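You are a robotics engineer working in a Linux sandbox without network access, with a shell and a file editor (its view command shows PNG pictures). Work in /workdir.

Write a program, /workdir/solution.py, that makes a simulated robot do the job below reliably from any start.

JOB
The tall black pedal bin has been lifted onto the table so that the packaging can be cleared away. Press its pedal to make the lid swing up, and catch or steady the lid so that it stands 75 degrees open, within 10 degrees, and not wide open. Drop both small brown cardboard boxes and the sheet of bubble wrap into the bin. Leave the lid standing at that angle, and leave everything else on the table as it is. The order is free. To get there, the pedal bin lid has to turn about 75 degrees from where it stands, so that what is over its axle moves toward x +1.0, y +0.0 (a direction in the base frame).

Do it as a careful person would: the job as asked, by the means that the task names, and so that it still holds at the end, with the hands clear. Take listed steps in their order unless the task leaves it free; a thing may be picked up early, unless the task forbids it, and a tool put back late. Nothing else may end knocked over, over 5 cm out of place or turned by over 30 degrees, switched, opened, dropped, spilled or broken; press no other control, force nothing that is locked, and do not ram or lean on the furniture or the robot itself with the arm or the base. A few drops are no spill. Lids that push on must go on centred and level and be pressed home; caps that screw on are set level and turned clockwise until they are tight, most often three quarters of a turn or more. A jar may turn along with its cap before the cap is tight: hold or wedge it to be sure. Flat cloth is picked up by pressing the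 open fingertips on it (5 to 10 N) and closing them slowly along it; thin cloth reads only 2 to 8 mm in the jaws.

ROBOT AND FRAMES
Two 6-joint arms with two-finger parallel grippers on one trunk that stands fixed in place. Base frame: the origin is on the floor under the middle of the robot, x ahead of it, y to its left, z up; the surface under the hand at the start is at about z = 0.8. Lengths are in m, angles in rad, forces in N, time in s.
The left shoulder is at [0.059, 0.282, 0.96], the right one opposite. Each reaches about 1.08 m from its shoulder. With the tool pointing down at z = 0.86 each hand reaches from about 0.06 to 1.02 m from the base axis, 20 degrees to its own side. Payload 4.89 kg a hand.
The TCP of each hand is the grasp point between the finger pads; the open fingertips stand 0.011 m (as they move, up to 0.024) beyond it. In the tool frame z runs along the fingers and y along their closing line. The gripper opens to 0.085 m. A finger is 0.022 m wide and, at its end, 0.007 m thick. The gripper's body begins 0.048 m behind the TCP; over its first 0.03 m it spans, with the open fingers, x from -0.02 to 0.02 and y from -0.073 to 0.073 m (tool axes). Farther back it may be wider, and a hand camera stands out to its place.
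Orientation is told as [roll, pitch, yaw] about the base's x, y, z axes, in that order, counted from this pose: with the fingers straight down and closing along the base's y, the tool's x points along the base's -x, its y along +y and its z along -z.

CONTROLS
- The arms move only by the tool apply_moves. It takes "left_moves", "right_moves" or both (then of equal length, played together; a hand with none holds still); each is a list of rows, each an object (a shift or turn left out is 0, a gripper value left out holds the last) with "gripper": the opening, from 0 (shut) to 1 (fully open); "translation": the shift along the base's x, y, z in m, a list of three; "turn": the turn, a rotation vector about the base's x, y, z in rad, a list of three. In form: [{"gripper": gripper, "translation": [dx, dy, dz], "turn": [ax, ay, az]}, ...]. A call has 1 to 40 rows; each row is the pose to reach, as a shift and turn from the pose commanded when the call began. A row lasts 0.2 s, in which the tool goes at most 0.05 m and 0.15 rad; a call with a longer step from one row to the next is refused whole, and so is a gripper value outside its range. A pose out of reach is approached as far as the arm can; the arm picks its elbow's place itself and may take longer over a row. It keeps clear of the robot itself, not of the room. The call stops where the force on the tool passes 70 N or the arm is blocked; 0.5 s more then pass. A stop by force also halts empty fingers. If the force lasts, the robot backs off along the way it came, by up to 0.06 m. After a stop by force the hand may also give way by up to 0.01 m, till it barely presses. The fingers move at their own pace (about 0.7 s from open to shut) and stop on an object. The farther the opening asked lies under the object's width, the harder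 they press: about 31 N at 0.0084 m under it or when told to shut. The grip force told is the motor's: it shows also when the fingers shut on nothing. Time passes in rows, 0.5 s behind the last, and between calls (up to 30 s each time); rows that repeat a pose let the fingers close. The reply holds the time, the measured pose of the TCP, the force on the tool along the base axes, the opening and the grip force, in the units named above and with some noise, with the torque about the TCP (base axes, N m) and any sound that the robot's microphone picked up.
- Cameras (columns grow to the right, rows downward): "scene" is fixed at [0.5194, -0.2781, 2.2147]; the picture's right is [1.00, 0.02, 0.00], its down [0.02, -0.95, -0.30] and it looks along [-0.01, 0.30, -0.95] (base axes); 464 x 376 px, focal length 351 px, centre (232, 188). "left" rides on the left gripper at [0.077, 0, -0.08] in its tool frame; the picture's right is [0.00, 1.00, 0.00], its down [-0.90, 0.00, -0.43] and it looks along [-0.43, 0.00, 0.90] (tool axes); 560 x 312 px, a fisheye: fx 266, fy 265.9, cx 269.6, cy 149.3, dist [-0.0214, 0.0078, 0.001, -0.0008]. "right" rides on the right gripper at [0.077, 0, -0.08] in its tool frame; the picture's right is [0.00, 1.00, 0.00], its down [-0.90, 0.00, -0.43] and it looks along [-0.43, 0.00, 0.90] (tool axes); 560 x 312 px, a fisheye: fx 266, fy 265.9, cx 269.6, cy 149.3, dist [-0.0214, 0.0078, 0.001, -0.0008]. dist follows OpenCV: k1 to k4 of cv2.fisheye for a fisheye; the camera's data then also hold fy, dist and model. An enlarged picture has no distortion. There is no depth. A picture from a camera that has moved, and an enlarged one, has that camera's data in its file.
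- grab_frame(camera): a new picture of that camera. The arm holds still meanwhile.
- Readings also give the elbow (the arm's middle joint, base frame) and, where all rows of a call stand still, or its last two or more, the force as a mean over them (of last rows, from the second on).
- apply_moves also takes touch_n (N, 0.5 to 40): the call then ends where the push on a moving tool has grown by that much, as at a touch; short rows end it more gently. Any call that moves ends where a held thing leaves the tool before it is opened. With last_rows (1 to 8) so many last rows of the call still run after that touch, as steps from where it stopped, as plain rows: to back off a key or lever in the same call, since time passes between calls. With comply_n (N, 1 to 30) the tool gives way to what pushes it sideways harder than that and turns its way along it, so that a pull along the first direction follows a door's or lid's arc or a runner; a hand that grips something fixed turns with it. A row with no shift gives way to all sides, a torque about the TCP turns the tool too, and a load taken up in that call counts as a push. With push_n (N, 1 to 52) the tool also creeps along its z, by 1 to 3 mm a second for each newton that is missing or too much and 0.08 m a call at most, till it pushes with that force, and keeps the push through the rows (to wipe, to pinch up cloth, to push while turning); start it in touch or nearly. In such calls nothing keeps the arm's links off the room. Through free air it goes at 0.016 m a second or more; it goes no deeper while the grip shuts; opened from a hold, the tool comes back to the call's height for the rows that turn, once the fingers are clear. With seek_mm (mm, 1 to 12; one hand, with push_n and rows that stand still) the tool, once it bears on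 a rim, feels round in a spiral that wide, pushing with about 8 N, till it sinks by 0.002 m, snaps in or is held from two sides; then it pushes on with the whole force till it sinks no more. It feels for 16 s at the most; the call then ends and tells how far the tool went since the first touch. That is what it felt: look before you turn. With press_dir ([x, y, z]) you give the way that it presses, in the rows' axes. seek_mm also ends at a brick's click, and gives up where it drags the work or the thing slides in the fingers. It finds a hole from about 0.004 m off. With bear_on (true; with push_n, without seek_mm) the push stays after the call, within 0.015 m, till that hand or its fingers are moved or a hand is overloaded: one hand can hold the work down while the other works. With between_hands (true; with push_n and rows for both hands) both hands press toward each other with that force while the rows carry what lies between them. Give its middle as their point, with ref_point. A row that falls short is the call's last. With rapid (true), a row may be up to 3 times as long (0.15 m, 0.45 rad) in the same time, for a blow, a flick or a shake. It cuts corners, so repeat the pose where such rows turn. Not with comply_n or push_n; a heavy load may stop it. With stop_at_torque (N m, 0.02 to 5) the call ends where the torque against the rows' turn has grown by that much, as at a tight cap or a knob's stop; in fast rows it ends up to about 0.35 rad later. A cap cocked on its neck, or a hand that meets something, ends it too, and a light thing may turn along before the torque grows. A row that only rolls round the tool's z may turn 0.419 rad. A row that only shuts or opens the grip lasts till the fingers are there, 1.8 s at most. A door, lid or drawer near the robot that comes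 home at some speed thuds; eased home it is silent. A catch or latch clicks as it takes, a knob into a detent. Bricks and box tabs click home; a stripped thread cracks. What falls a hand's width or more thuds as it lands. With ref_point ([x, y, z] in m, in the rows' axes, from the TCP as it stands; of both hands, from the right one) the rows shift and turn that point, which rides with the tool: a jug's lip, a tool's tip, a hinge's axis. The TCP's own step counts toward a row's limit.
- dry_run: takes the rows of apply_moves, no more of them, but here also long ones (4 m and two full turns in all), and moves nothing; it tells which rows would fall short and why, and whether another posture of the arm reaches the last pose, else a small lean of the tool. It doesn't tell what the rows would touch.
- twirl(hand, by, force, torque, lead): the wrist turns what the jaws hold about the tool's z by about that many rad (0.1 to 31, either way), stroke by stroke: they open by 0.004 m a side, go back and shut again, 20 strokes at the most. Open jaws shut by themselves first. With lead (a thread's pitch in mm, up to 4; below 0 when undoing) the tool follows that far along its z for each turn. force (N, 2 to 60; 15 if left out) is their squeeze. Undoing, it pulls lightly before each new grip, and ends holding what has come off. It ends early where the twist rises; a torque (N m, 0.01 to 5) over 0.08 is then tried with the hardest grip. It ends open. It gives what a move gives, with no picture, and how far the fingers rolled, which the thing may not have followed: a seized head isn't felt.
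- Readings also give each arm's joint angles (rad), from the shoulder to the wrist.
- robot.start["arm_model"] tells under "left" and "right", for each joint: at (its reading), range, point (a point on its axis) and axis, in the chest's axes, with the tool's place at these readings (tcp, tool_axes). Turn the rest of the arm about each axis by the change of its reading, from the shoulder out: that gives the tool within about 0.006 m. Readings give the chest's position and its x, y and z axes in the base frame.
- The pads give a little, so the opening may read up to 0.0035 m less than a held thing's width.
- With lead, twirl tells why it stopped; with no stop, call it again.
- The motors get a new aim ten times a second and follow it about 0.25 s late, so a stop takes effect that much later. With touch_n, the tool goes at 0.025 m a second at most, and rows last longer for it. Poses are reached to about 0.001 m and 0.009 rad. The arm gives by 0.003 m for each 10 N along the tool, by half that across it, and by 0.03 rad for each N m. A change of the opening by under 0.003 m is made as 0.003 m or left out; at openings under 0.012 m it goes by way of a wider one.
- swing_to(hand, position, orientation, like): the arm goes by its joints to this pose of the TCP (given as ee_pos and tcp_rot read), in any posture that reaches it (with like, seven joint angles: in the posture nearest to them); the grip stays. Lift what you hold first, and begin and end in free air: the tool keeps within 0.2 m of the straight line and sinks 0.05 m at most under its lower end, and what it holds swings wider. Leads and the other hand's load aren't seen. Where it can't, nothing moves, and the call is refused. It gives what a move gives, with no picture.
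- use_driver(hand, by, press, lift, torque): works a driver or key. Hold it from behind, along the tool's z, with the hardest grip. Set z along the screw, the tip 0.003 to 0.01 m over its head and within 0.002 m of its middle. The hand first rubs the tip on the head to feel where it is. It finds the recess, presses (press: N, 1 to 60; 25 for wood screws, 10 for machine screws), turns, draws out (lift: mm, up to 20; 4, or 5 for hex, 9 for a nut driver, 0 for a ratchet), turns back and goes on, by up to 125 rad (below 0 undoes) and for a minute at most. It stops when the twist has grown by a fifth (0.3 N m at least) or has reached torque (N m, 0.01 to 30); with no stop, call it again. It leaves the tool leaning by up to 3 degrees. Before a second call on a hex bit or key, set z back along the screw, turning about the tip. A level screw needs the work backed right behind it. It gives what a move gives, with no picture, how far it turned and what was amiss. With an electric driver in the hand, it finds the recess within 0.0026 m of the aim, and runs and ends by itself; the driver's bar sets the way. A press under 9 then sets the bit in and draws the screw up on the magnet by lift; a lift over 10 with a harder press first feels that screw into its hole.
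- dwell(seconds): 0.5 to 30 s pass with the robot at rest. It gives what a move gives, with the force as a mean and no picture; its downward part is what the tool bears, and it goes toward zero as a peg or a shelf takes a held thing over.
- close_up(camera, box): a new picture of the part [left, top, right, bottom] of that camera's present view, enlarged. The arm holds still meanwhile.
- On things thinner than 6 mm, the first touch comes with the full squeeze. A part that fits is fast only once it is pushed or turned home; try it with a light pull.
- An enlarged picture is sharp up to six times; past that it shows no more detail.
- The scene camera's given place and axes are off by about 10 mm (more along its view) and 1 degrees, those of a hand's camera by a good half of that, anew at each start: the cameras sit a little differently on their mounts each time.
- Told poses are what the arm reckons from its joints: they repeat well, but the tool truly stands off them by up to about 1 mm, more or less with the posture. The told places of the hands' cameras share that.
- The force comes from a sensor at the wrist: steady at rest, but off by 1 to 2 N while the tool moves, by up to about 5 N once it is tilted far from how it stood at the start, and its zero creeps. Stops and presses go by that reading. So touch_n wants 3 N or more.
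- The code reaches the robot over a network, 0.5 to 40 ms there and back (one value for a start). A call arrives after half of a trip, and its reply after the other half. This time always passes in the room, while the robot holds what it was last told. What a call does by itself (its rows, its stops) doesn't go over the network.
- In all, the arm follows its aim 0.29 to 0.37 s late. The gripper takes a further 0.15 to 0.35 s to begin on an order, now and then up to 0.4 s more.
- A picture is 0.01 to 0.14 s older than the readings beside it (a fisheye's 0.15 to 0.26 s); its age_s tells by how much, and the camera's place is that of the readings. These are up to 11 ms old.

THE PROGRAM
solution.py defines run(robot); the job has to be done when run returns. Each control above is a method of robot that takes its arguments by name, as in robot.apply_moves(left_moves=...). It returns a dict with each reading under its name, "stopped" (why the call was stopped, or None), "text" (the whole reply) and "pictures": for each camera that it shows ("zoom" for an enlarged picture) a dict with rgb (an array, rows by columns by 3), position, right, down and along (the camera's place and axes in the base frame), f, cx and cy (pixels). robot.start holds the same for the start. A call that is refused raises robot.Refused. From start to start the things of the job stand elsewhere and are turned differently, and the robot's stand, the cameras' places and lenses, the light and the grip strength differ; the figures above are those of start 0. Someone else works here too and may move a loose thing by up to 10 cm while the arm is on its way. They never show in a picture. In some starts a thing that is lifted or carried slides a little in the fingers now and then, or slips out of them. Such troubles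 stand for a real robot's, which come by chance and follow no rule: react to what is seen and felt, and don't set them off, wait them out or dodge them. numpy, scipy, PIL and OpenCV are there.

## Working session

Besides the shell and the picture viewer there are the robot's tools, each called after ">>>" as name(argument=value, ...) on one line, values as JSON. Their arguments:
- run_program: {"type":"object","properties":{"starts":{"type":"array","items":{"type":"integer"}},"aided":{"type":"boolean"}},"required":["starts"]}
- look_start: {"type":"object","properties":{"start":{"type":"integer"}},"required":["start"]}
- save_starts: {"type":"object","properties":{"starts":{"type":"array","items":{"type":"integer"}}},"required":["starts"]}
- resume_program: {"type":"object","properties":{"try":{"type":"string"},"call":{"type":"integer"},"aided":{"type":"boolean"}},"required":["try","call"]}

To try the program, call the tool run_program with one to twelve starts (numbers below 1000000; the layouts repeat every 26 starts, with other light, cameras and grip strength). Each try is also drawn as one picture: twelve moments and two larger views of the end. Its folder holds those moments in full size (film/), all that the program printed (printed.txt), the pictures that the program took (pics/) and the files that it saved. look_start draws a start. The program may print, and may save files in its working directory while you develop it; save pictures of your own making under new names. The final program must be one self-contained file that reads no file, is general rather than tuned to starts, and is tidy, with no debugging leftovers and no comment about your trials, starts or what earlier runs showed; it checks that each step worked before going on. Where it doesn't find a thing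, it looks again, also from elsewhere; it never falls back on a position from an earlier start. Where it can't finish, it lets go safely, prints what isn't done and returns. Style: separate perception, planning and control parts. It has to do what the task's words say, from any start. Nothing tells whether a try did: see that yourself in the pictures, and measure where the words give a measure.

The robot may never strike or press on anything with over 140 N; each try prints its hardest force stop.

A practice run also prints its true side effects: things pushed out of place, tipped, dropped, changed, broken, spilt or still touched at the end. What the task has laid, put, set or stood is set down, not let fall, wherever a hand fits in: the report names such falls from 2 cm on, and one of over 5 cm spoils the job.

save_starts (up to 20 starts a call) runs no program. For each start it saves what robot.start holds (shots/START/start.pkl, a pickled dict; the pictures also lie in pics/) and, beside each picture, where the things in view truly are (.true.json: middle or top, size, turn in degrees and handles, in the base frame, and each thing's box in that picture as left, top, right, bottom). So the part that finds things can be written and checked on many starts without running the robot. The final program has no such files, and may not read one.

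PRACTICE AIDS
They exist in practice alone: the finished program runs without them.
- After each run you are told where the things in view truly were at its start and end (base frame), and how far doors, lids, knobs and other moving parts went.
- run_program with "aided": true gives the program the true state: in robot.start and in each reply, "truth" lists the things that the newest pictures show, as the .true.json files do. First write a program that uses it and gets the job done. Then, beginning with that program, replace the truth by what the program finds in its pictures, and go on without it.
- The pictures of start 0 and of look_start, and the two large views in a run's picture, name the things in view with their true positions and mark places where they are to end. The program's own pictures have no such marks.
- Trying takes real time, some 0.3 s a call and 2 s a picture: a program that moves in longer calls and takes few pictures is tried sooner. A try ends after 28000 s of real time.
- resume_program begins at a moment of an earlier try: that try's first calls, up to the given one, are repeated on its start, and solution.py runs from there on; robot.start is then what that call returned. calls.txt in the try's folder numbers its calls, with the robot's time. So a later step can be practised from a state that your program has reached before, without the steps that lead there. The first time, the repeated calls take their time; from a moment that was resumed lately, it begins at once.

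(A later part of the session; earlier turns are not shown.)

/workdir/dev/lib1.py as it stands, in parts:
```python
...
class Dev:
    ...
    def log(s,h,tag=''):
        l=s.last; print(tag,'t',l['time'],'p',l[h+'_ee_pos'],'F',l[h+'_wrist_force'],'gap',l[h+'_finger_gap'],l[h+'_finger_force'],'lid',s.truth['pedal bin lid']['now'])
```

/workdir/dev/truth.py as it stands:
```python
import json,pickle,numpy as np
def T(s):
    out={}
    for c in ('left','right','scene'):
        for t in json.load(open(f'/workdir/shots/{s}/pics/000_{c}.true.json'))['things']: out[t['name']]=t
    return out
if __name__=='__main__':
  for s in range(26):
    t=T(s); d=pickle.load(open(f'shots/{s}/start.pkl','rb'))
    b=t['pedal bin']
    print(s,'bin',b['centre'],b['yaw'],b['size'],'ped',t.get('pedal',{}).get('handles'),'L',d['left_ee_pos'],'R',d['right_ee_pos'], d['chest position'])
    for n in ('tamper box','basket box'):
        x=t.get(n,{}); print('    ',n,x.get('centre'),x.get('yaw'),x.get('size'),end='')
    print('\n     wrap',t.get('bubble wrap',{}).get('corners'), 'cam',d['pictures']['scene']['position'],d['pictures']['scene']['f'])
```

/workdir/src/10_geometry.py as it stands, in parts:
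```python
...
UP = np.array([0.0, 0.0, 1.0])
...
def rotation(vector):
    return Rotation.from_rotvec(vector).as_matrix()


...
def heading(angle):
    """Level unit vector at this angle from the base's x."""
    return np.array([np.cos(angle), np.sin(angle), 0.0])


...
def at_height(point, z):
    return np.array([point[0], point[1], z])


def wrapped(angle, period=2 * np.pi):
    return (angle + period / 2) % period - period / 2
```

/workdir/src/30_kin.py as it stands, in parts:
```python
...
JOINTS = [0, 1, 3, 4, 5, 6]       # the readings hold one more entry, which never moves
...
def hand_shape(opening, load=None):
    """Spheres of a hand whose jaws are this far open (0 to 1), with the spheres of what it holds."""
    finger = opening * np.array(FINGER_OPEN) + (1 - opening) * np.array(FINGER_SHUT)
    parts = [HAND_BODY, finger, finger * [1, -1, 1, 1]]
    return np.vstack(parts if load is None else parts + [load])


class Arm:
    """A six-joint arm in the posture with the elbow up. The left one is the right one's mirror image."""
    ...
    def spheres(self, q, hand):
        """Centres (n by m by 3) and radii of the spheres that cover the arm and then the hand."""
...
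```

```bash
cd /workdir; cat > src/20_view.py <<'E'
# ======================================================================
# Perception: pictures and their cameras
# ======================================================================

class View:
    """A picture with its camera. mount is the camera's error: a shift and a turn in its own axes."""

    def __init__(self, camera, picture, mount=None):
        self.camera = camera
        self.rgb = np.asarray(picture["rgb"], np.float32)
        self.told_position = np.array(picture["position"], float)
        self.told_axes = np.column_stack([picture["right"], picture["down"], picture["along"]])
        self.focal = np.array([picture["f"], picture.get("fy", picture["f"])])
        self.centre = np.array([picture["cx"], picture["cy"]]) - 0.5
        self.dist = np.array(picture["dist"]) if picture.get("model") == "fisheye" else None
        self.size = np.array(self.rgb.shape[1::-1])
        self.usable = np.ones(self.rgb.shape[:2], np.uint8)
        if self.dist is not None:
            columns, rows = np.meshgrid(*map(np.arange, self.size))
            self.usable[np.hypot(columns - self.centre[0], rows - self.centre[1]) > 1.0 * self.focal[0]] = 0
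        self.correct(np.zeros(6) if mount is None else mount)

    def correct(self, mount):
        self.position = self.told_position + self.told_axes @ mount[:3]
        self.axes = self.told_axes @ rotation(mount[3:])

    def _bent(self, angle):
        return angle * (1 + sum(k * angle ** (2 * i + 2) for i, k in enumerate(self.dist)))

    def project(self, points):
        """Pixels (column, row) of points; those behind the camera land far outside the picture."""
        local = (np.asarray(points) - self.position) @ self.axes
        depth = np.maximum(local[..., 2:], 1e-3)
        plane = local[..., :2] / depth
        if self.dist is not None:
            slope = np.linalg.norm(plane, axis=-1, keepdims=True) + 1e-9
            plane = plane * self._bent(np.arctan(slope)) / slope
        return np.where(local[..., 2:] > 1e-3, plane * self.focal + self.centre, -1e4)

    def rays(self, pixels):
        plane = (np.asarray(pixels, float) - self.centre) / self.focal
        if self.dist is not None:
            bent = np.linalg.norm(plane, axis=-1, keepdims=True) + 1e-9
            angle = bent
            for _ in range(4):
                angle = angle + bent - self._bent(angle)
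            plane = plane * np.tan(np.minimum(angle, 1.5)) / bent
        return np.concatenate([plane, np.ones_like(plane[..., :1])], axis=-1) @ self.axes.T

    def on_level(self, pixels, z):
        """Where the rays of these pixels meet the level z."""
        rays = self.rays(pixels)
        return self.position + rays * (z - self.position[2]) / np.minimum(rays[..., 2:], -1e-3)

    def sample(self, image, points, smooth=True):
        """What an image of this view shows at these points (0 outside it)."""
        pixels = self.project(points).astype(np.float32)
        flat = pixels.reshape(-1, 2)
        padded = np.pad(flat, ((0, -len(flat) % 256), (0, 0))).reshape(-1, 256, 2)
        values = cv2.remap(image, padded, None, cv2.INTER_LINEAR if smooth else cv2.INTER_NEAREST)
        return values.reshape(-1, *image.shape[2:])[:len(flat)].reshape(*pixels.shape[:-1], *image.shape[2:])

    def sees(self, points):
        return self.sample(self.usable, points, smooth=False) > 0

    def blank(self, centres, radii):
        """Mark what these spheres hide as not usable."""
        for centre, radius in zip(centres, radii):
            toward = centre - self.position
            distance = np.linalg.norm(toward)
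            if distance < 1.2 * radius or toward @ self.axes[:, 2] < 0.3 * distance:
                continue
            u = np.cross(toward, self.axes[:, 0])
            v = np.cross(toward, u)
            turn = np.linspace(0, 2 * np.pi, 16, endpoint=False)[:, None]
            ring = np.cos(turn) * u / np.linalg.norm(u) + np.sin(turn) * v / np.linalg.norm(v)
            outline = self.project(centre + ring * radius / np.sqrt(1 - (radius / distance) ** 2))
            if outline.min() > -1e4:
                cv2.fillConvexPoly(self.usable, np.clip(outline, -2e3, 2e3).astype(np.int32), 0)


class Grid:
    """Square cells over a level patch; rows run along x and columns along y."""

    def __init__(self, low, high, cell):
        self.low, self.cell = np.array(low[:2], float), cell
        self.shape = tuple(np.ceil((np.array(high[:2]) - self.low) / cell).astype(int))

    def points(self, z):
        return self.place(np.indices(self.shape).transpose(1, 2, 0), z)

    def place(self, index, z):
        level = self.low + np.asarray(index) * self.cell
        return np.concatenate([level, np.full_like(level[..., :1], z)], axis=-1)

    def index(self, points):
        index = np.rint((np.asarray(points)[..., :2] - self.low) / self.cell).astype(int)
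        index = np.clip(index, 0, np.array(self.shape) - 1)
        return index[..., 0], index[..., 1]
E
cat > dev/common.py <<'E'
import pickle,glob,sys,time,os
for f in sorted(glob.glob('/workdir/src/*.py')): exec(compile(open(f).read(),f,'exec'))
np.set_printoptions(precision=4,suppress=True,linewidth=160)
ST=pickle.load(open('/workdir/shots/0/start.pkl','rb'))
ARMS={h:Arm(h,ST) for h in('left','right')}
def mk(e,mounts=None):
    v=View(e['cam'],e['pic'],None if mounts is None else mounts[e['cam']]); v.tag=e['tag']; v.truth=e['truth']
    for h,a in ARMS.items():
        c,r=a.spheres(np.array(e['state'][h+'_joint angles'])[JOINTS],hand_shape(min(1,e['state'][h+'_finger_gap']/0.085)))
        v.blank(c[0],r+(0.004 if h==e['cam'] else 0.02))
    return v
def load(s,run='010'): return [mk(e) for e in pickle.load(open(f'/workdir/runs/{run}_start{s}/data.pkl','rb'))]
def show(ims,cols,out='/workdir/dev/v.png',scale=1):
    ims=[np.dstack([i]*3) if i.ndim==2 else i for i in ims]
    H=max(i.shape[0] for i in ims);W=max(i.shape[1] for i in ims)
    ims=[np.pad(np.clip(i,0,255).astype(np.uint8),((0,H-i.shape[0]+2),(0,W-i.shape[1]+2),(0,0))) for i in ims]
    while len(ims)%cols: ims.append(ims[0]*0)
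    M=np.vstack([np.hstack(ims[i:i+cols]) for i in range(0,len(ims),cols)])
    if scale!=1: M=cv2.resize(M,None,fx=scale,fy=scale,interpolation=cv2.INTER_AREA)
    cv2.imwrite(out,M[...,::-1])
SS=[4,9,21,25,3,17,13,8]
E
cat > dev/t1.py <<'E'
exec(open('/workdir/dev/common.py').read())
V=load(9); print([(v.tag,v.camera,v.size) for v in V])
ims=[]
for v in V[3:11]+V[-3:]+[V[-4]]:
    im=v.rgb.copy(); im[v.usable==0,2]+=90; ims.append(im[:330])
show(ims,4,scale=0.8)
E
python3 dev/t1.py
```

```text
[('start', 'scene', array([464, 376])), ('start', 'right', array([560, 312])), ('start', 'left', array([560, 312])), ('v1', 'left', array([560, 312])), ('v1', 'right', array([560, 312])), ('v2', 'left', array([560, 312])), ('v2', 'right', array([560, 312])), ('v3', 'left', array([560, 312])), ('v3', 'right', array([560, 312])), ('park', 'left', array([560, 312])), ('park', 'right', array([560, 312])), ('park', 'scene', array([464, 376])), ('tile', 'scene', array([464, 376])), ('tile', 'scene', array([464, 376])), ('tile', 'scene', array([464, 376])), ('tile', 'scene', array([464, 376])), ('bin', 'scene', array([464, 376])), ('tamper box', 'right', array([560, 312])), ('basket box', 'right', array([560, 312])), ('bubble wrap', 'right', array([560, 312]))]
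```

View /workdir/dev/v.png

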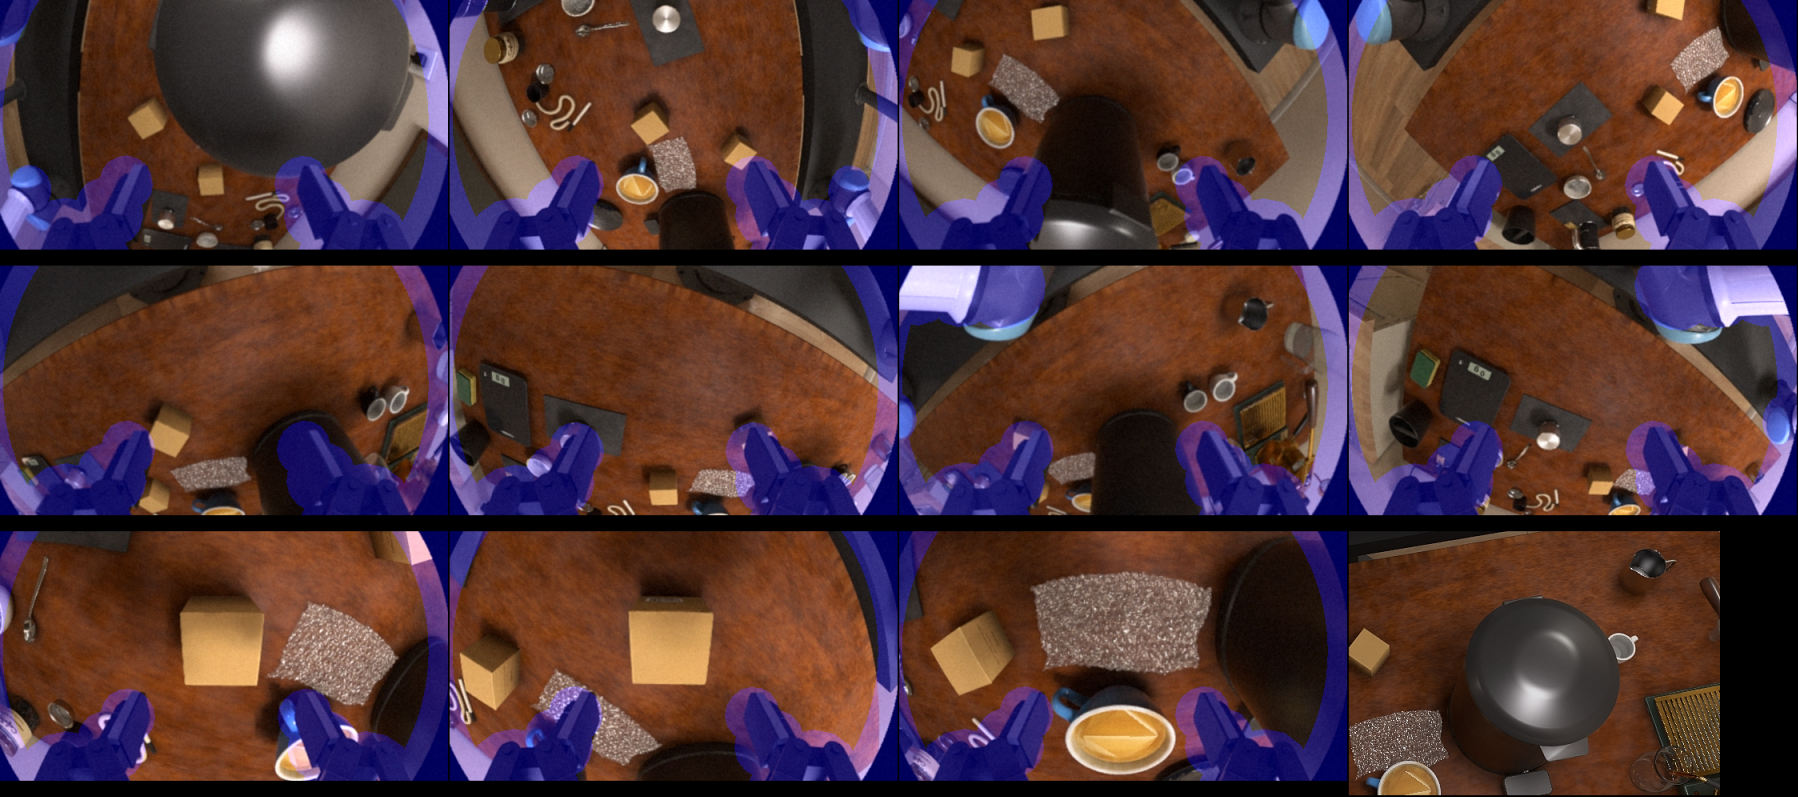

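```bash
cd /workdir; cat > dev/t2.py <<'E'
exec(open('/workdir/dev/common.py').read())
from truth import T
def feat(rgb):
    l=np.log(cv2.GaussianBlur(rgb,(0,0),1.0)+4); return np.dstack([l[...,0]-l[...,1],l[...,1]-l[...,2],l[...,1]])
G=Grid([0.3,-0.4],[0.9,0.4],0.005)
rows={k:[] for k in('table','box','wrap','lid','pedal')}
for s in range(26):
    d=pickle.load(open(f'/workdir/shots/{s}/start.pkl','rb')); t=T(s)
    for c in('scene','right','left'):
        v=mk(dict(cam=c,pic=d['pictures'][c],tag='',truth=t,state=d)); F=feat(v.rgb); P=G.points(0.8); ok=v.sees(P)
        f=v.sample(F,P)[ok]; f=f[f[:,0]>np.percentile(f[:,0],40)]; m=np.median(f,0); rows['table'].append(m)
        for k,p in (('box',at_height(t['tamper box']['centre'],.868)),('box',at_height(t['basket box']['centre'],.864)),('wrap',np.array(t['bubble wrap']['centre'])),('lid',np.array(t['pedal bin lid']['centre'])+[0,-0.07,0])):
            pp=p+np.random.uniform(-1,1,(30,3))*[.008,.008,0]
            if v.sees(pp).all() and c!='left': rows[k].append(np.median(v.sample(F,pp),0)-m)
for k,r in rows.items():
    if r: print(k,len(r)); print(np.percentile(r,[0,5,25,50,75,95,100],axis=0).T.round(2))
ims=[]
for s,i in((9,4),(9,-3),(3,-4),(17,5),(25,12),(21,-1)):
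    v=load(s)[i];F=feat(v.rgb); ims+= [v.rgb[:312],(F[...,0]*255)[:312],(F[...,1]*255)[:312]]
show(ims,6,scale=0.55)
E
cd dev; python3 t2.py
```

```text
table 78
[[0.57 0.61 0.63 0.64 0.66 0.7  0.76]
 [0.53 0.59 0.65 0.68 0.71 0.76 0.86]
 [3.67 3.75 3.91 4.01 4.1  4.22 4.29]]
box 94
[[-0.44 -0.38 -0.37 -0.36 -0.34 -0.32  0.02]
 [-0.16 -0.14 -0.11 -0.09 -0.07 -0.04  0.19]
 [-0.4   0.88  0.98  1.01  1.05  1.12  1.18]]
wrap 52
[[-0.51 -0.5  -0.47 -0.46 -0.45 -0.43 -0.39]
 [-0.6  -0.58 -0.54 -0.53 -0.5  -0.47 -0.45]
 [ 0.62  0.72  0.78  0.82  0.85  0.92  1.  ]]
lid 27
[[-0.62 -0.61 -0.58 -0.58 -0.57 -0.55 -0.55]
 [-0.66 -0.65 -0.61 -0.59 -0.57 -0.55 -0.54]
 [ 0.14  0.22  0.32  0.64  0.81  1.15  1.26]]
```

View /workdir/dev/v.png

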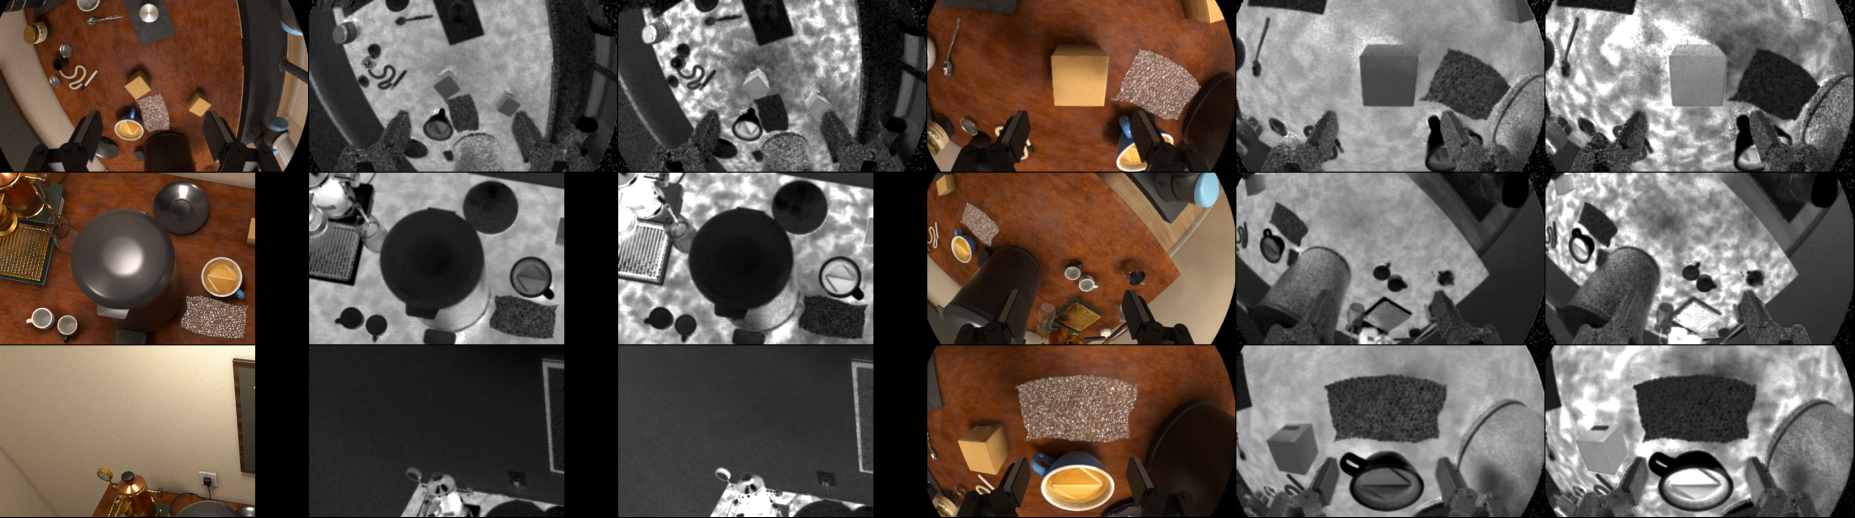

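```bash
cd /workdir; cat > src/05_const.py <<'E'
# ======================================================================
# What is known of the things of the job (m, rad)
# ======================================================================

TABLE_Z = 0.8
TABLE_LOW, TABLE_HIGH = (0.16, -0.85), (1.2, 0.85)        # the stretch of table that is searched
HANDS = ("right", "left")
JAW_SPAN = 0.085

E
cat > src/21_colour.py <<'E'
# ======================================================================
# Perception: colours and the cameras' mounts
# ======================================================================

def log_colour(rgb, blur=1.0):
    """Per pixel: red over green, green over blue, and brightness, all as logarithms."""
    level = np.log(cv2.GaussianBlur(rgb, (0, 0), blur) + 4)
    return np.dstack([level[..., 0] - level[..., 1], level[..., 1] - level[..., 2], level[..., 1]])


def table_colour(views):
    """The log colour of the bare table, which is the reddest wide surface before the robot."""
    points = Grid((0.3, -0.45), (0.9, 0.45), 0.008).points(TABLE_Z)
    found = np.vstack([view.sample(log_colour(view.rgb), points)[view.sees(points)] for view in views])
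    return np.median(found[found[:, 0] > np.percentile(found[:, 0], 40)], axis=0)


def is_wood(colour):
    """Colours are told relative to the bare table, which takes out light and colour cast."""
    red, yellow, bright = np.moveaxis(colour, -1, 0)
    return (red > -0.2) & (red < 0.3) & (np.abs(yellow) < 0.5) & (bright > -0.9) & (bright < 0.6)


def is_cardboard(colour):
    red, yellow, bright = np.moveaxis(colour, -1, 0)
    return (red > -0.5) & (red < -0.17) & (yellow > -0.28) & (yellow < 0.35) & (bright > 0.0)


def is_grey(colour):
    return (colour[..., 0] < -0.33) & (colour[..., 1] < -0.3)


def grain_map(view, points, cell):
    """The wood's grain as this view shows it on the table plane, and where it shows bare wood."""
    middle = view.on_level(view.size / 2, TABLE_Z)
    pixel = np.linalg.norm(middle - view.position) / view.focal[0]
    sharp = log_colour(view.rgb, max(0.5, 0.45 * cell / pixel))
    grain = view.sample(sharp[..., 2] + sharp[..., 1] * 0.5 + sharp[..., 0] * 0.5, points)
    steep = (view.position[2] - TABLE_Z) / np.linalg.norm(points - view.position, axis=-1) > 0.55
    bare = ndimage.binary_erosion(is_wood(view.sample(view.colour, points)) & view.sees(points) & steep, iterations=2)
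    weight = bare.astype(np.float32)

    def mean(width):
        return cv2.GaussianBlur(grain * weight, (0, 0), width) / (cv2.GaussianBlur(weight, (0, 0), width) + 1e-4)

    return np.clip(mean(0.9) - mean(4.0), -0.08, 0.08) * weight, weight


def peak_of(score):
    """The best place in a score map, to a fraction of a cell; None if it is weak or not the only one."""
    row, column = np.unravel_index(np.argmax(score), score.shape)
    best = score[row, column]
    if best < 0.55 or min(row, column) == 0 or max(row, column) == len(score) - 1:
        return None
    rest = score.copy()
    rest[max(row - 3, 0):row + 4, max(column - 3, 0):column + 4] = -1
    if rest.max() > best - 0.12:
        return None
    sides = np.array([[score[row - 1, column], score[row + 1, column]], [score[row, column - 1], score[row, column + 1]]])
    return np.array([row, column]) + 0.5 * (sides[:, 0] - sides[:, 1]) / (sides.sum(1) - 2 * best - 1e-9)


def grain_matches(views, search):
    """For pairs of views: the pixels in each that show the same bit of grain, up to search apart."""
    grid, half = Grid(TABLE_LOW, TABLE_HIGH, 0.003), 12
    reach = half + int(search / grid.cell)
    points = grid.points(TABLE_Z)
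    maps = [grain_map(view, points, grid.cell) for view in views]
    rows, columns = np.meshgrid(*(np.arange(reach, n - reach, 20) for n in grid.shape))
    places = np.column_stack([rows.ravel(), columns.ravel()])
    bare = [cv2.blur(weight, (2 * half + 1,) * 2)[tuple(places.T)] > 0.85 for _, weight in maps]
    matches = []
    for a, b in itertools.combinations(range(len(views)), 2):
        if np.linalg.norm(views[a].position - views[b].position) < 0.02:
            continue
        pairs = []
        for row, column in places[bare[a] & bare[b]]:
            patch = maps[a][0][row - half:row + half + 1, column - half:column + half + 1]
            area = maps[b][0][row - reach:row + reach + 1, column - reach:column + reach + 1]
            peak = peak_of(cv2.matchTemplate(area, patch, cv2.TM_CCOEFF_NORMED))
            if peak is not None:
                pairs.append([(row, column), (row, column) + peak - (reach - half)])
        if pairs:
            found = grid.place(np.array(pairs), TABLE_Z)
            matches.append((views[a], views[a].project(found[:, 0]), views[b], views[b].project(found[:, 1])))
    return matches


def calibrate(views):
    """The mount errors of the cameras that make the table's grain agree between all views."""
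    cameras = ("scene",) + HANDS
    spread = np.array([[0.01, 0.01, 0.02] + [0.017] * 3] + [[0.006] * 3 + [0.01] * 3] * 2)
    mounts = np.zeros((3, 6))

    def apply(values):
        for view in views:
            view.correct(values.reshape(3, 6)[cameras.index(view.camera)])

    def misfit(values):
        apply(values)
        apart = [(a.on_level(in_a, TABLE_Z) - b.on_level(in_b, TABLE_Z))[:, :2].ravel() for a, in_a, b, in_b in matches]
        return np.concatenate([np.concatenate(apart) / 0.001, values / spread.ravel()])

    for search, tolerance in ((0.07, 4.0), (0.018, 0.7)):
        apply(mounts)
        matches = grain_matches(views, search)
        if matches:
            mounts = optimize.least_squares(misfit, mounts.ravel(), loss="soft_l1" if tolerance > 1 else "cauchy",
                                            f_scale=tolerance, x_scale=spread.ravel(), max_nfev=25).x.reshape(3, 6)
    apply(mounts)
    support = {camera: sum(len(in_a) for a, in_a, b, _ in matches if camera in (a.camera, b.camera)) for camera in cameras}
    return dict(zip(cameras, mounts)), support
E
cat >> dev/common.py <<'E'
def colourise(V):
    tc={c:table_colour([v for v in V if v.camera==c]) for c in set(v.camera for v in V)}
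    for v in V: v.colour=log_colour(v.rgb)-tc[v.camera].astype(np.float32)
    return tc
E
cat > dev/t3.py <<'E'
exec(open('/workdir/dev/common.py').read())
out={}
for s in SS:
    V=load(s); colourise(V); t=time.process_time()
    use=[v for v in V if v.tag in('v1','v2','v3','park','tile','start') and not (v.camera=='scene' and v.tag!='tile')]
    m,sup=calibrate(use); dt=time.process_time()-t; out[s]=m
    M=grain_matches(use,0.018); e=np.concatenate([np.linalg.norm(a.on_level(p,0.8)-b.on_level(q,0.8),axis=1) for a,p,b,q in M])
    print(s,sup,round(dt,1),'res',np.percentile(e,[50,90])*1000)
    for c in m: print('   ',c,(m[c][:3]*1000).round(1),np.degrees(m[c][3:]).round(2),end='')
    print()
    # hover check
    for v in V: v.correct(m[v.camera])
    for v in V[-3:]:
        M=grain_matches([v]+[u for u in use if u.camera=='scene'],0.018); M=[x for x in M if x[0] is v]
        if M: d=np.concatenate([a.on_level(p,0.8)-b.on_level(q,0.8) for a,p,b,q in M]); print('     hover',len(d),(np.median(d,0)*1000).round(1)[:2],end='')
    print()
pickle.dump(out,open('/workdir/dev/mounts.pkl','wb'))
E
cd dev; python3 t3.py
```

```text
4 {'scene': 398, 'right': 1114, 'left': 1424} 5.5 res [0.755  1.6713]
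    scene [ 4.6  9.3 -3.9] [-0.39  1.04  0.06]    right [ 2.7  3.9 -2.6] [-0.12 -0.34  0.78]    left [ 0.1 -3.4  0.5] [-0.11 -0.17 -0.37]
     hover 1 [-1.5 -3. ]     hover 12 [-0.5 -0.1]
9 {'scene': 202, 'right': 841, 'left': 921} 4.9 res [1.0883 2.5741]
    scene [ -2.3   4.5 -12. ] [-0.03 -0.05 -1.52]    right [-3.4 -0.3  2.3] [ 0.27 -0.34 -0.52]    left [-8.3 -2.8  3.9] [-0.09  0.59 -0.61]
     hover 2 [0.  1.5]     hover 9 [0.2 1.9]     hover 1 [1.3 3.3]
21 {'scene': 371, 'right': 1150, 'left': 936} 4.4 res [0.8019 1.8411]
    scene [1.  0.5 6.4] [ 0.    0.01 -0.47]    right [-1.9 -3.1 -4.5] [-0.47 -0.43 -0.04]    left [0.8 5.6 3.2] [ 0.3  -0.29 -0.31]
     hover 2 [-0.7  0.4]     hover 12 [0.5 0.7]     hover 2 [-0.   0.7]
25 {'scene': 322, 'right': 926, 'left': 1090} 5.1 res [0.6969 1.6944]
    scene [-1.6  7.5 -8.3] [ 0.48 -0.5   1.25]    right [ 3.6 -4.6  2.8] [ 0.54  0.57 -0.36]    left [ 1.  -3.3  7.7] [ 0.14  0.14 -0.08]
     hover 6 [-0.4 -0.1]     hover 7 [0.1 0.3]
3 {'scene': 416, 'right': 1102, 'left': 1058} 5.5 res [0.6011 1.3446]
    scene [ -2.3   8.2 -24.1] [-0.73  0.24  0.4 ]    right [-1.4  1.2 -2.5] [-0.4  -0.08  0.59]    left [ -5.1   4.9 -14.2] [ 0.45 -0.39  0.1 ]
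     hover 3 [-0.7  0.8]     hover 15 [-0.2  0.4]     hover 3 [0.3 0.3]
17 {'scene': 342, 'right': 1057, 'left': 1037} 5.2 res [0.6632 1.6842]
    scene [-14.8   5.3 -18.1] [-0.06  0.74  0.84]    right [ -6.5  -3.9 -15.5] [-0.09 -0.32 -0.24]    left [-0. -6. -2.] [ 0.17  1.01 -0.33]
     hover 9 [ 1.6 -0.1]     hover 12 [0.5 0.3]     hover 3 [1.9 0.3]
13 {'scene': 360, 'right': 1040, 'left': 1200} 5.9 res [0.8062 1.9676]
    scene [-2.4 10.3 12.8] [ 0.66 -0.51 -1.27]    right [-4.2 -0.9 -4. ] [ 0.17 -0.56  0.51]    left [-3.1 -1.6  1.2] [ 0.05 -0.04 -0.22]
     hover 3 [0.2 1. ]     hover 2 [0.  1.2]     hover 2 [0.5 1.6]
8 {'scene': 276, 'right': 870, 'left': 921} 4.9 res [0.844  2.1243]
    scene [  0.8  13.2 -12.6] [ 0.57  0.18 -0.  ]    right [ 1.9  0.1 -1.4] [-0.25 -0.73 -0.43]    left [-7.4 -3.5  3.8] [ 0.37  0.13 -0.38]
     hover 4 [0.8 0.2]     hover 11 [0.2 1.1]
```

```bash
cd /workdir; cat > dev/t4.py <<'E'
exec(open('/workdir/dev/common.py').read())
M=pickle.load(open('/workdir/dev/mounts.pkl','rb'))
ims=[]
for s in (3,8,9,21):
    V=load(s)
    for v in V: v.correct(M[s][v.camera])
    v=[v for v in V if v.tag=='bin'][0]; t=v.truth; c=np.array(t['pedal bin']['centre']); f=np.array(t['pedal']['handles'][0])-c; f[2]=0; f/=np.linalg.norm(f); l=np.cross(UP,f)
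    for z in (1.15,0.845):
        a,b=np.meshgrid(np.arange(-0.2,0.2,0.001),np.arange(-0.15,0.15,0.001))
        P=at_height(c,z)+a[...,None]*f+b[...,None]*l
        im=255*(v.sample(v.rgb,P)/255)**0.6
        for x in np.arange(-0.2,0.2,0.01):
            for y in np.arange(-0.15,0.15,0.01): 
                if abs(x)>0.115 or abs(y)>0.115: im[int(round((y+.15)*1000)),int(round((x+.2)*1000))]=(0,255,0) if round(x*100)%5 else (255,0,0)
        cv2.circle(im,(200,150),125,(0,255,255),1)
        ims.append(im)
show(ims,4,scale=1.15)
# zoom convention
V=load(3); p=[v for v in V if v.tag=='park' and v.camera=='scene'][0]
for v in [v for v in V if v.tag in('tile','bin')]:
    G=np.indices((376,464)).transpose(1,2,0)[...,::-1]; P=v.on_level(G,0.8)
    a=p.sample(p.rgb[...,1].copy(),P)[10:-10,10:-10];b=cv2.GaussianBlur(v.rgb[...,1],(0,0),1)[10:-10,10:-10]
    w=np.eye(2,3,dtype=np.float32); cv2.findTransformECC(a,b,w,cv2.MOTION_TRANSLATION); print(v.focal,v.centre,w[:,2])
E
cd dev; python3 t4.py
```

```text
[629.7 629.7] [463.5 375.5] [-0.0211 -0.0586]
[629.7 629.7] [463.5  -0.5] [0.0996 0.1148]
[629.7 629.7] [ -0.5 375.5] [-0.0911  0.0745]
[629.7 629.7] [-0.5 -0.5] [-0.0024  0.1012]
[859.3 859.3] [368.  303.5] [-0.0262 -0.0905]
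```

View /workdir/dev/v.png

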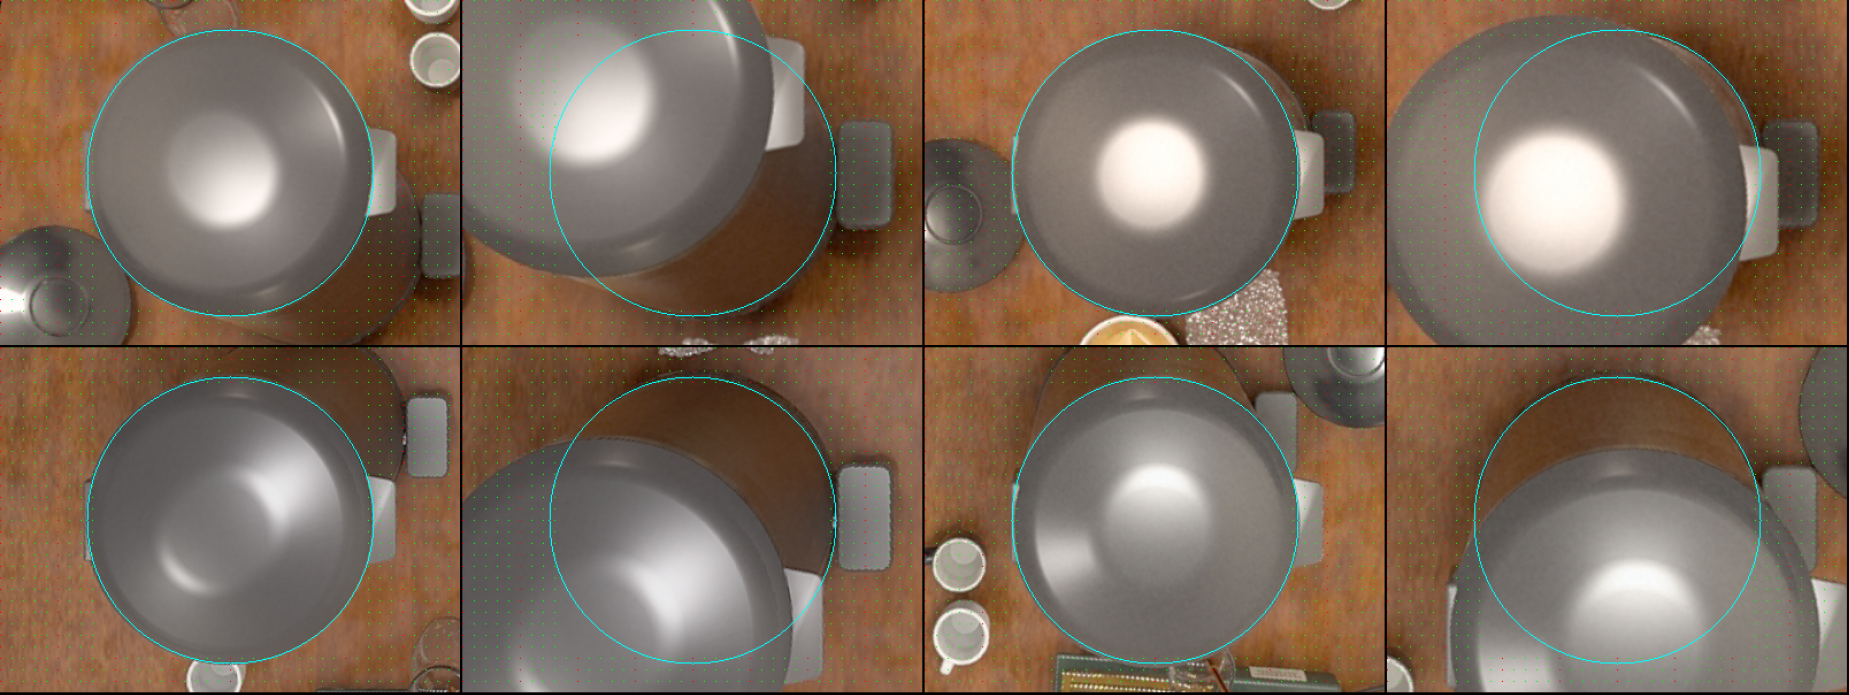

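```bash
cd /workdir; cat >> src/05_const.py <<'E'
BIN_RADIUS = 0.125
RIM_Z = TABLE_Z + 0.345
HINGE_Z = TABLE_Z + 0.349
LID_PROFILE = ((0.125, -0.003), (0.125, 0.003), (0.105, 0.019), (0.06, 0.029), (0.0, 0.032))   # radius, height
TAB_REACH, TAB_HALF_WIDTH = 0.145, 0.037
PEDAL_NEAR, PEDAL_FAR, PEDAL_HALF_WIDTH = 0.128, 0.173, 0.046
PEDAL_Z = TABLE_Z + 0.045
PEDAL_TRAVEL = 0.029

BOX_COUNT = 2
BOX_SIDE = 0.067
WRAP_AREA = 0.02
WRAP_Z = TABLE_Z + 0.006

E
cat > src/15_things.py <<'E'
def rectangle(near, far, half_width):
    return np.array([[near, -half_width], [far, -half_width], [far, half_width], [near, half_width]])


def circle(radius, count=36):
    turn = np.linspace(0, 2 * np.pi, count, endpoint=False)
    return radius * np.column_stack([np.cos(turn), np.sin(turn)])


@dataclass
class Placed:
    """Something that stands at (x, y) and faces along yaw."""
    x: float
    y: float
    yaw: float

    @property
    def front(self):
        return heading(self.yaw)

    def at(self, level, z):
        """Base-frame points for (ahead, left) places in the thing's own frame, at the height z."""
        return np.array([self.x, self.y, z]) + np.asarray(level) @ np.array([self.front, heading(self.yaw + np.pi / 2)])

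    def middle(self, z=TABLE_Z):
        return np.array([self.x, self.y, z])

    def distance_to(self, other):
        return np.hypot(self.x - other.x, self.y - other.y)


class Box(Placed):
    def corners(self):
        square = rectangle(-BOX_SIDE / 2, BOX_SIDE / 2, BOX_SIDE / 2)
        return np.vstack([self.at(square, TABLE_Z), self.at(square, TABLE_Z + BOX_SIDE)])


@dataclass
class Wrap(Placed):
    """yaw runs along the sheet's length."""
    outline: np.ndarray

    def corners(self):
        return self.outline


class Bin(Placed):
    """yaw points from the middle to the pedal; the hinge is on the other side."""

    def lid_frame(self, angle):
        """The hinge, and as columns the lid's axes: toward its tab, along the hinge, out of its top."""
        left = heading(self.yaw + np.pi / 2)
        return self.at([-BIN_RADIUS, 0], HINGE_Z), rotation(-angle * left) @ np.column_stack([self.front, left, UP])

    def on_lid(self, angle, local):
        hinge, axes = self.lid_frame(angle)
        return hinge + np.asarray(local) @ axes.T

    def lid_points(self, angle):
        dome = [np.column_stack([circle(radius) + [BIN_RADIUS, 0], np.full(36, z)]) for radius, z in LID_PROFILE]
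        tab = np.column_stack([rectangle(0.12, TAB_REACH, TAB_HALF_WIDTH) + [BIN_RADIUS, 0], np.full(4, 0.002)])
        return self.on_lid(angle, np.vstack(dome + [tab]))

    def body_points(self):
        return np.vstack([self.at(circle(BIN_RADIUS), TABLE_Z), self.at(circle(BIN_RADIUS), HINGE_Z)])

    def pedal_points(self):
        return self.at(rectangle(PEDAL_NEAR, PEDAL_FAR, PEDAL_HALF_WIDTH), PEDAL_Z)
E
cat > src/22_find.py <<'E'
# ======================================================================
# Perception: finding the things
# ======================================================================

def hull_of(view, points):
    return cv2.convexHull(view.project(points).astype(np.float32))[:, 0]


def silhouette(view, points):
    """A mask of what the convex thing with these corners covers in the view."""
    mask = np.zeros(view.usable.shape, np.uint8)
    hull = hull_of(view, points)
    if hull.min() > -1e4:
        cv2.fillConvexPoly(mask, np.rint(np.clip(hull, -2e3, 2e3)).astype(np.int32), 1)
    return mask > 0


def across_outline(view, image, points, gap, count=96):
    """Values of an image just inside and just outside a convex thing's outline, and where both are seen."""
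    hull = hull_of(view, points)
    step = np.roll(hull, -1, axis=0) - hull
    length = np.linalg.norm(step, axis=1) + 1e-6
    ends = np.cumsum(length)
    along = (np.arange(count) + 0.5) / count * ends[-1]
    edge = np.searchsorted(ends, along)
    direction = step[edge] / length[edge, None]
    spots = hull[edge] + direction * (along - ends[edge] + length[edge])[:, None]
    pixels = gap * view.focal[0] / np.linalg.norm(np.mean(points, axis=0) - view.position)
    outward = direction[:, ::-1] * [1, -1] * max(pixels, 1.2)
    both = np.stack([spots - outward, spots + outward]).astype(np.float32)
    inside, outside = cv2.remap(image, both, None, cv2.INTER_LINEAR)
    return inside, outside, cv2.remap(view.usable, both, None, cv2.INTER_NEAREST).all(0)


def refine(score, start, steps, precision=0.05):
    """Climb a score from start; steps set the scale of each parameter."""
    result = optimize.minimize(lambda u: -score(start + u * steps), np.zeros(len(steps)), method="Nelder-Mead",
                               options={"initial_simplex": np.vstack([np.zeros(len(steps)), np.eye(len(steps))]),
                                        "xatol": precision, "fatol": 1e-3, "maxfev": 150})
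    return start + result.x * steps, -result.fun


def agreed_map(views, test, points):
    """The share of the views seeing a point in which it passes a colour test (0 where none does)."""
    seen = np.array([view.sees(points) for view in views])
    passed = np.array([test(view.sample(view.colour, points)) for view in views])
    return ((passed & seen).sum(0) / np.maximum(seen.sum(0), 1)).astype(np.float32)


def edge_strength(inside, outside):
    return np.tanh(np.linalg.norm((inside - outside) * [1.0, 1.0, 0.6], axis=-1) / 0.35)


def hidden_by_bin(view, points, pedal_bin):
    """Whether the bin's body stands between the camera and these points."""
    ray = view.position - points
    ray = ray * np.clip((HINGE_Z - points[:, 2:]) / np.maximum(ray[:, 2:], 1e-3), 1e-3, 1)
    offset = (pedal_bin.middle() - points)[:, :2]
    share = np.clip((offset * ray[:, :2]).sum(1) / ((ray[:, :2] ** 2).sum(1) + 1e-12), 0, 1)
    return np.linalg.norm(offset - share[:, None] * ray[:, :2], axis=1) < BIN_RADIUS


def open_edges(near, far, half_width, gap):
    """Places just inside and just outside the three free sides of a plate that sticks out from the bin."""
    ahead, across = np.linspace(near + 0.006, far - 0.006, 6), np.linspace(-half_width + 0.008, half_width - 0.008, 12)
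    spots = np.array([(a, side * half_width) for side in (-1, 1) for a in ahead] + [(far, a) for a in across])
    outward = np.array([(0, side) for side in (-1, 1) for _ in ahead] + [(1, 0)] * len(across))
    return spots - gap * outward, spots + gap * outward


def plate_score(view, pedal_bin, plate, z, gap):
    """How well a grey plate's edges show in the view, and the share of them that the view can see."""
    inner, outer = (pedal_bin.at(places, z) for places in open_edges(*plate, gap))
    seen = view.sees(inner) & view.sees(outer)
    if z < RIM_Z:
        seen &= ~hidden_by_bin(view, inner, pedal_bin) & ~hidden_by_bin(view, outer, pedal_bin)
    inside, outside = view.sample(view.colour, inner), view.sample(view.colour, outer)
    greyness = np.clip((-0.15 - inside[:, 0]) / 0.2, 0, 1)
    return np.mean(edge_strength(inside, outside) * greyness * seen), seen.mean()


def pedal_score(view, pedal_bin, gap):
    return plate_score(view, pedal_bin, (PEDAL_NEAR, PEDAL_FAR, PEDAL_HALF_WIDTH), PEDAL_Z, gap)


def tab_score(view, pedal_bin, gap):
    return plate_score(view, pedal_bin, (0.122, TAB_REACH, TAB_HALF_WIDTH), HINGE_Z + 0.002, gap)


def locate_lid(views):
    """Roughly where the shut lid is: a grey disc at the rim's height in all views. None if there is none."""
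    grid = Grid(TABLE_LOW, TABLE_HIGH, 0.005)
    points = grid.points(HINGE_Z)
    grey = agreed_map([view for view in views if view.position[2] > HINGE_Z + 0.1], is_grey, points) ** 2
    distance = np.linalg.norm(np.indices((65, 65)) - 32, axis=0) * grid.cell
    disc, ring = distance < BIN_RADIUS - 0.01, (distance > BIN_RADIUS + 0.005) & (distance < BIN_RADIUS + 0.035)
    score = cv2.filter2D(grey, -1, (disc / disc.sum() - ring / ring.sum()).astype(np.float32))
    best = np.unravel_index(np.argmax(score), score.shape)
    return points[best] if score[best] > 0.35 else None


def fit_bin(views, guess):
    """The bin's place from the lid's outline, and its turn from the tab and the pedal. None if unsure."""
    above = [view for view in views if view.camera == "scene" and view.sees(guess)]
    if not above:
        return None

    def rim(place, gap):
        points = Bin(*place, 0).at(circle(BIN_RADIUS, 72), HINGE_Z + 0.002)
        found = [across_outline(view, view.colour, points, gap) for view in above]
        return sum(np.sum(edge_strength(inside, outside) * is_grey(inside) * seen) for inside, outside, seen in found) / 96

    place = guess[:2]
    for gap in (0.012, 0.005, 0.002):
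        place, _ = refine(lambda p: rim(p, gap), place, np.full(2, gap))

    def parts(yaw, gap):
        pedal_bin = Bin(*place, yaw)
        tabs = np.sum([tab_score(view, pedal_bin, gap) for view in above], axis=0)
        pedals = np.sum([pedal_score(view, pedal_bin, gap) for view in views], axis=0)
        return tabs[0] / max(tabs[1], 0.5) + pedals[0] / max(pedals[1], 1.0)

    yaws = np.radians(np.arange(0, 360, 3))
    yaws = yaws[np.argmax([parts(yaw, 0.005) for yaw in yaws])] + np.radians(np.arange(-5, 5.1, 0.5))
    scores = ndimage.gaussian_filter1d([parts(yaw, 0.003) for yaw in yaws], 1.5)
    return Bin(*place, yaws[np.argmax(scores)]) if scores.max() > 0.5 else None


def fit_box(view, guess):
    """The box near guess that best fills a cardboard outline in this view, and how well (0 to 1)."""
    cardboard = cv2.GaussianBlur(is_cardboard(view.colour).astype(np.float32), (0, 0), 0.8)

    def fit(pose, gap):
        inside, outside, seen = across_outline(view, cardboard, Box(*pose).corners(), gap)
        return np.sum((inside - outside) * seen) / max(seen.sum(), 0.7 * len(seen))

    def broad(pose):
        return (fit(pose, 0.003) + fit(pose, 0.008) + fit(pose, 0.015)) / 3

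    starts = [np.array([guess.x, guess.y, yaw]) for yaw in np.radians(np.arange(0, 90, 10))]
    pose, _ = refine(broad, max(starts, key=broad), np.array([0.008, 0.008, 0.15]), 0.1)
    pose, _ = refine(lambda p: fit(p, 0.0012) + fit(p, 0.0025), pose, np.array([0.002, 0.002, 0.04]))
    return Box(*pose), fit(pose, 0.004)


def find_boxes(views, low=TABLE_LOW, high=TABLE_HIGH):
    """The boxes that these views show within a patch of the table, the clearest first."""
    grid = Grid(low, high, 0.003)
    points = grid.points(TABLE_Z + BOX_SIDE)
    found = []
    for view in views:
        cardboard = (is_cardboard(view.sample(view.colour, points)) & view.sees(points)).astype(np.uint8)
        depth = cv2.GaussianBlur(cv2.distanceTransform(cardboard, cv2.DIST_L2, 5), (0, 0), 1.5) * grid.cell
        peaks = (depth == ndimage.maximum_filter(depth, 17)) & (depth > 0.02) & (depth < 0.055)
        for middle in points[peaks][:12]:
            if view.position[2] - middle[2] > 0.6 * np.linalg.norm(view.position - middle):
                found.append(fit_box(view, Box(*middle[:2], 0)))
    boxes = []
    for box, quality in sorted(found, key=lambda pair: -pair[1]):
        if quality > 0.7 and all(box.distance_to(other) > 0.05 for other in boxes):
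            boxes.append(box)
    return boxes


def wrap_map(view, points, cell):
    """Where the view shows a pale, glittering surface that lets the table's red through."""
    level = log_colour(view.rgb, 0.4)[..., 2]
    glitter = np.abs(level - cv2.GaussianBlur(level, (0, 0), 2.0))
    colour = view.sample(view.colour, points)
    pale = ((colour[..., 0] < -0.25) & (colour[..., 1] < -0.3) & (colour[..., 2] > -0.3) & view.sees(points)).astype(np.uint8)
    pale = cv2.morphologyEx(pale, cv2.MORPH_CLOSE, np.ones((3, 3), np.uint8))
    core = cv2.erode(pale, np.ones((5, 5), np.uint8)).astype(np.float32)

    def local(values):
        return cv2.GaussianBlur(values * core, (0, 0), 0.008 / cell) / (cv2.GaussianBlur(core, (0, 0), 0.008 / cell) + 1e-3)

    return pale, local(view.sample(glitter, points)), local(colour[..., 0]), local(colour[..., 2])
E
cat > dev/t5.py <<'E'
exec(open('/workdir/dev/common.py').read())
M=pickle.load(open('/workdir/dev/mounts.pkl','rb'))
def tbin(t):
    c=np.array(t['pedal bin']['centre']); f=np.array(t['pedal']['handles'][0])-c; return Bin(c[0],c[1],np.arctan2(f[1],f[0]))
def berr(b,t):
    o=min((t[n] for n in('tamper box','basket box')),key=lambda o:np.hypot(o['centre'][0]-b.x,o['centre'][1]-b.y))
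    return [round(float(x),1) for x in((b.x-o['centre'][0])*1e3,(b.y-o['centre'][1])*1e3,np.degrees(wrapped(b.yaw-np.radians(o['yaw']),np.pi/2)))]
ims=[]
for s in SS:
    V=load(s); colourise(V); t=V[-1].truth
    for v in V: v.correct(M[s][v.camera])
    use=[v for v in V if v.tag in('v1','v2','v3','park','tile','start','bin') and not (v.camera=='scene' and v.tag in('park','start'))]
    t0=time.process_time(); g=locate_lid(use); b=fit_bin(use,g); tb=tbin(t); t1=time.process_time()
    print(s,'lid',((g-tb.middle())[:2]*1e3).round(0),'bin',((b.middle()-tb.middle())[:2]*1e3).round(1),np.degrees(wrapped(b.yaw-tb.yaw)).round(1),round(t1-t0,1))
    bs=find_boxes([v for v in use if v.tag=='tile']); print('   scene',[berr(x,t) for x in bs],round(time.process_time()-t1,1))
    bs=find_boxes([v for v in use if v.camera!='scene']); print('   hands',[berr(x,t) for x in bs])
    for v in V[-3:-1]:
        c=np.array(t[v.tag]['centre']); bs=find_boxes([v],c-0.12,c+0.12); print('   hover',[(berr(x,t),round(float(fit_box(v,x)[1]),2)) for x in bs])
E
cd dev; python3 t5.py
```

```text
Traceback (most recent call last):
  File "/workdir/dev/t5.py", line 13, in <module>
    t0=time.process_time(); g=locate_lid(use); b=fit_bin(use,g); tb=tbin(t); t1=time.process_time()
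                                                 ~~~~~~~^^^^^^^
  File "/workdir/src/22_find.py", line 104, in fit_bin
    above = [view for view in views if view.camera == "scene" and view.sees(guess)]
                                                                  ~~~~~~~~~^^^^^^^
  File "/workdir/src/20_view.py", line 64, in sees
    return self.sample(self.usable, points, smooth=False) > 0
           ~~~~~~~~~~~^^^^^^^^^^^^^^^^^^^^^^^^^^^^^^^^^^^
  File "/workdir/src/20_view.py", line 61, in sample
    return values.reshape(-1, *image.shape[2:])[:len(flat)].reshape(*pixels.shape[:-1], *image.shape[2:])
           ~~~~~~~~~~~~~~~~~~~~~~~~~~~~~~~~~~~~~~~~~~~~~~~~~~~~~~~~^^^^^^^^^^^^^^^^^^^^^^^^^^^^^^^^^^^^^^
TypeError: reshape() takes exactly 1 argument (0 given)
```

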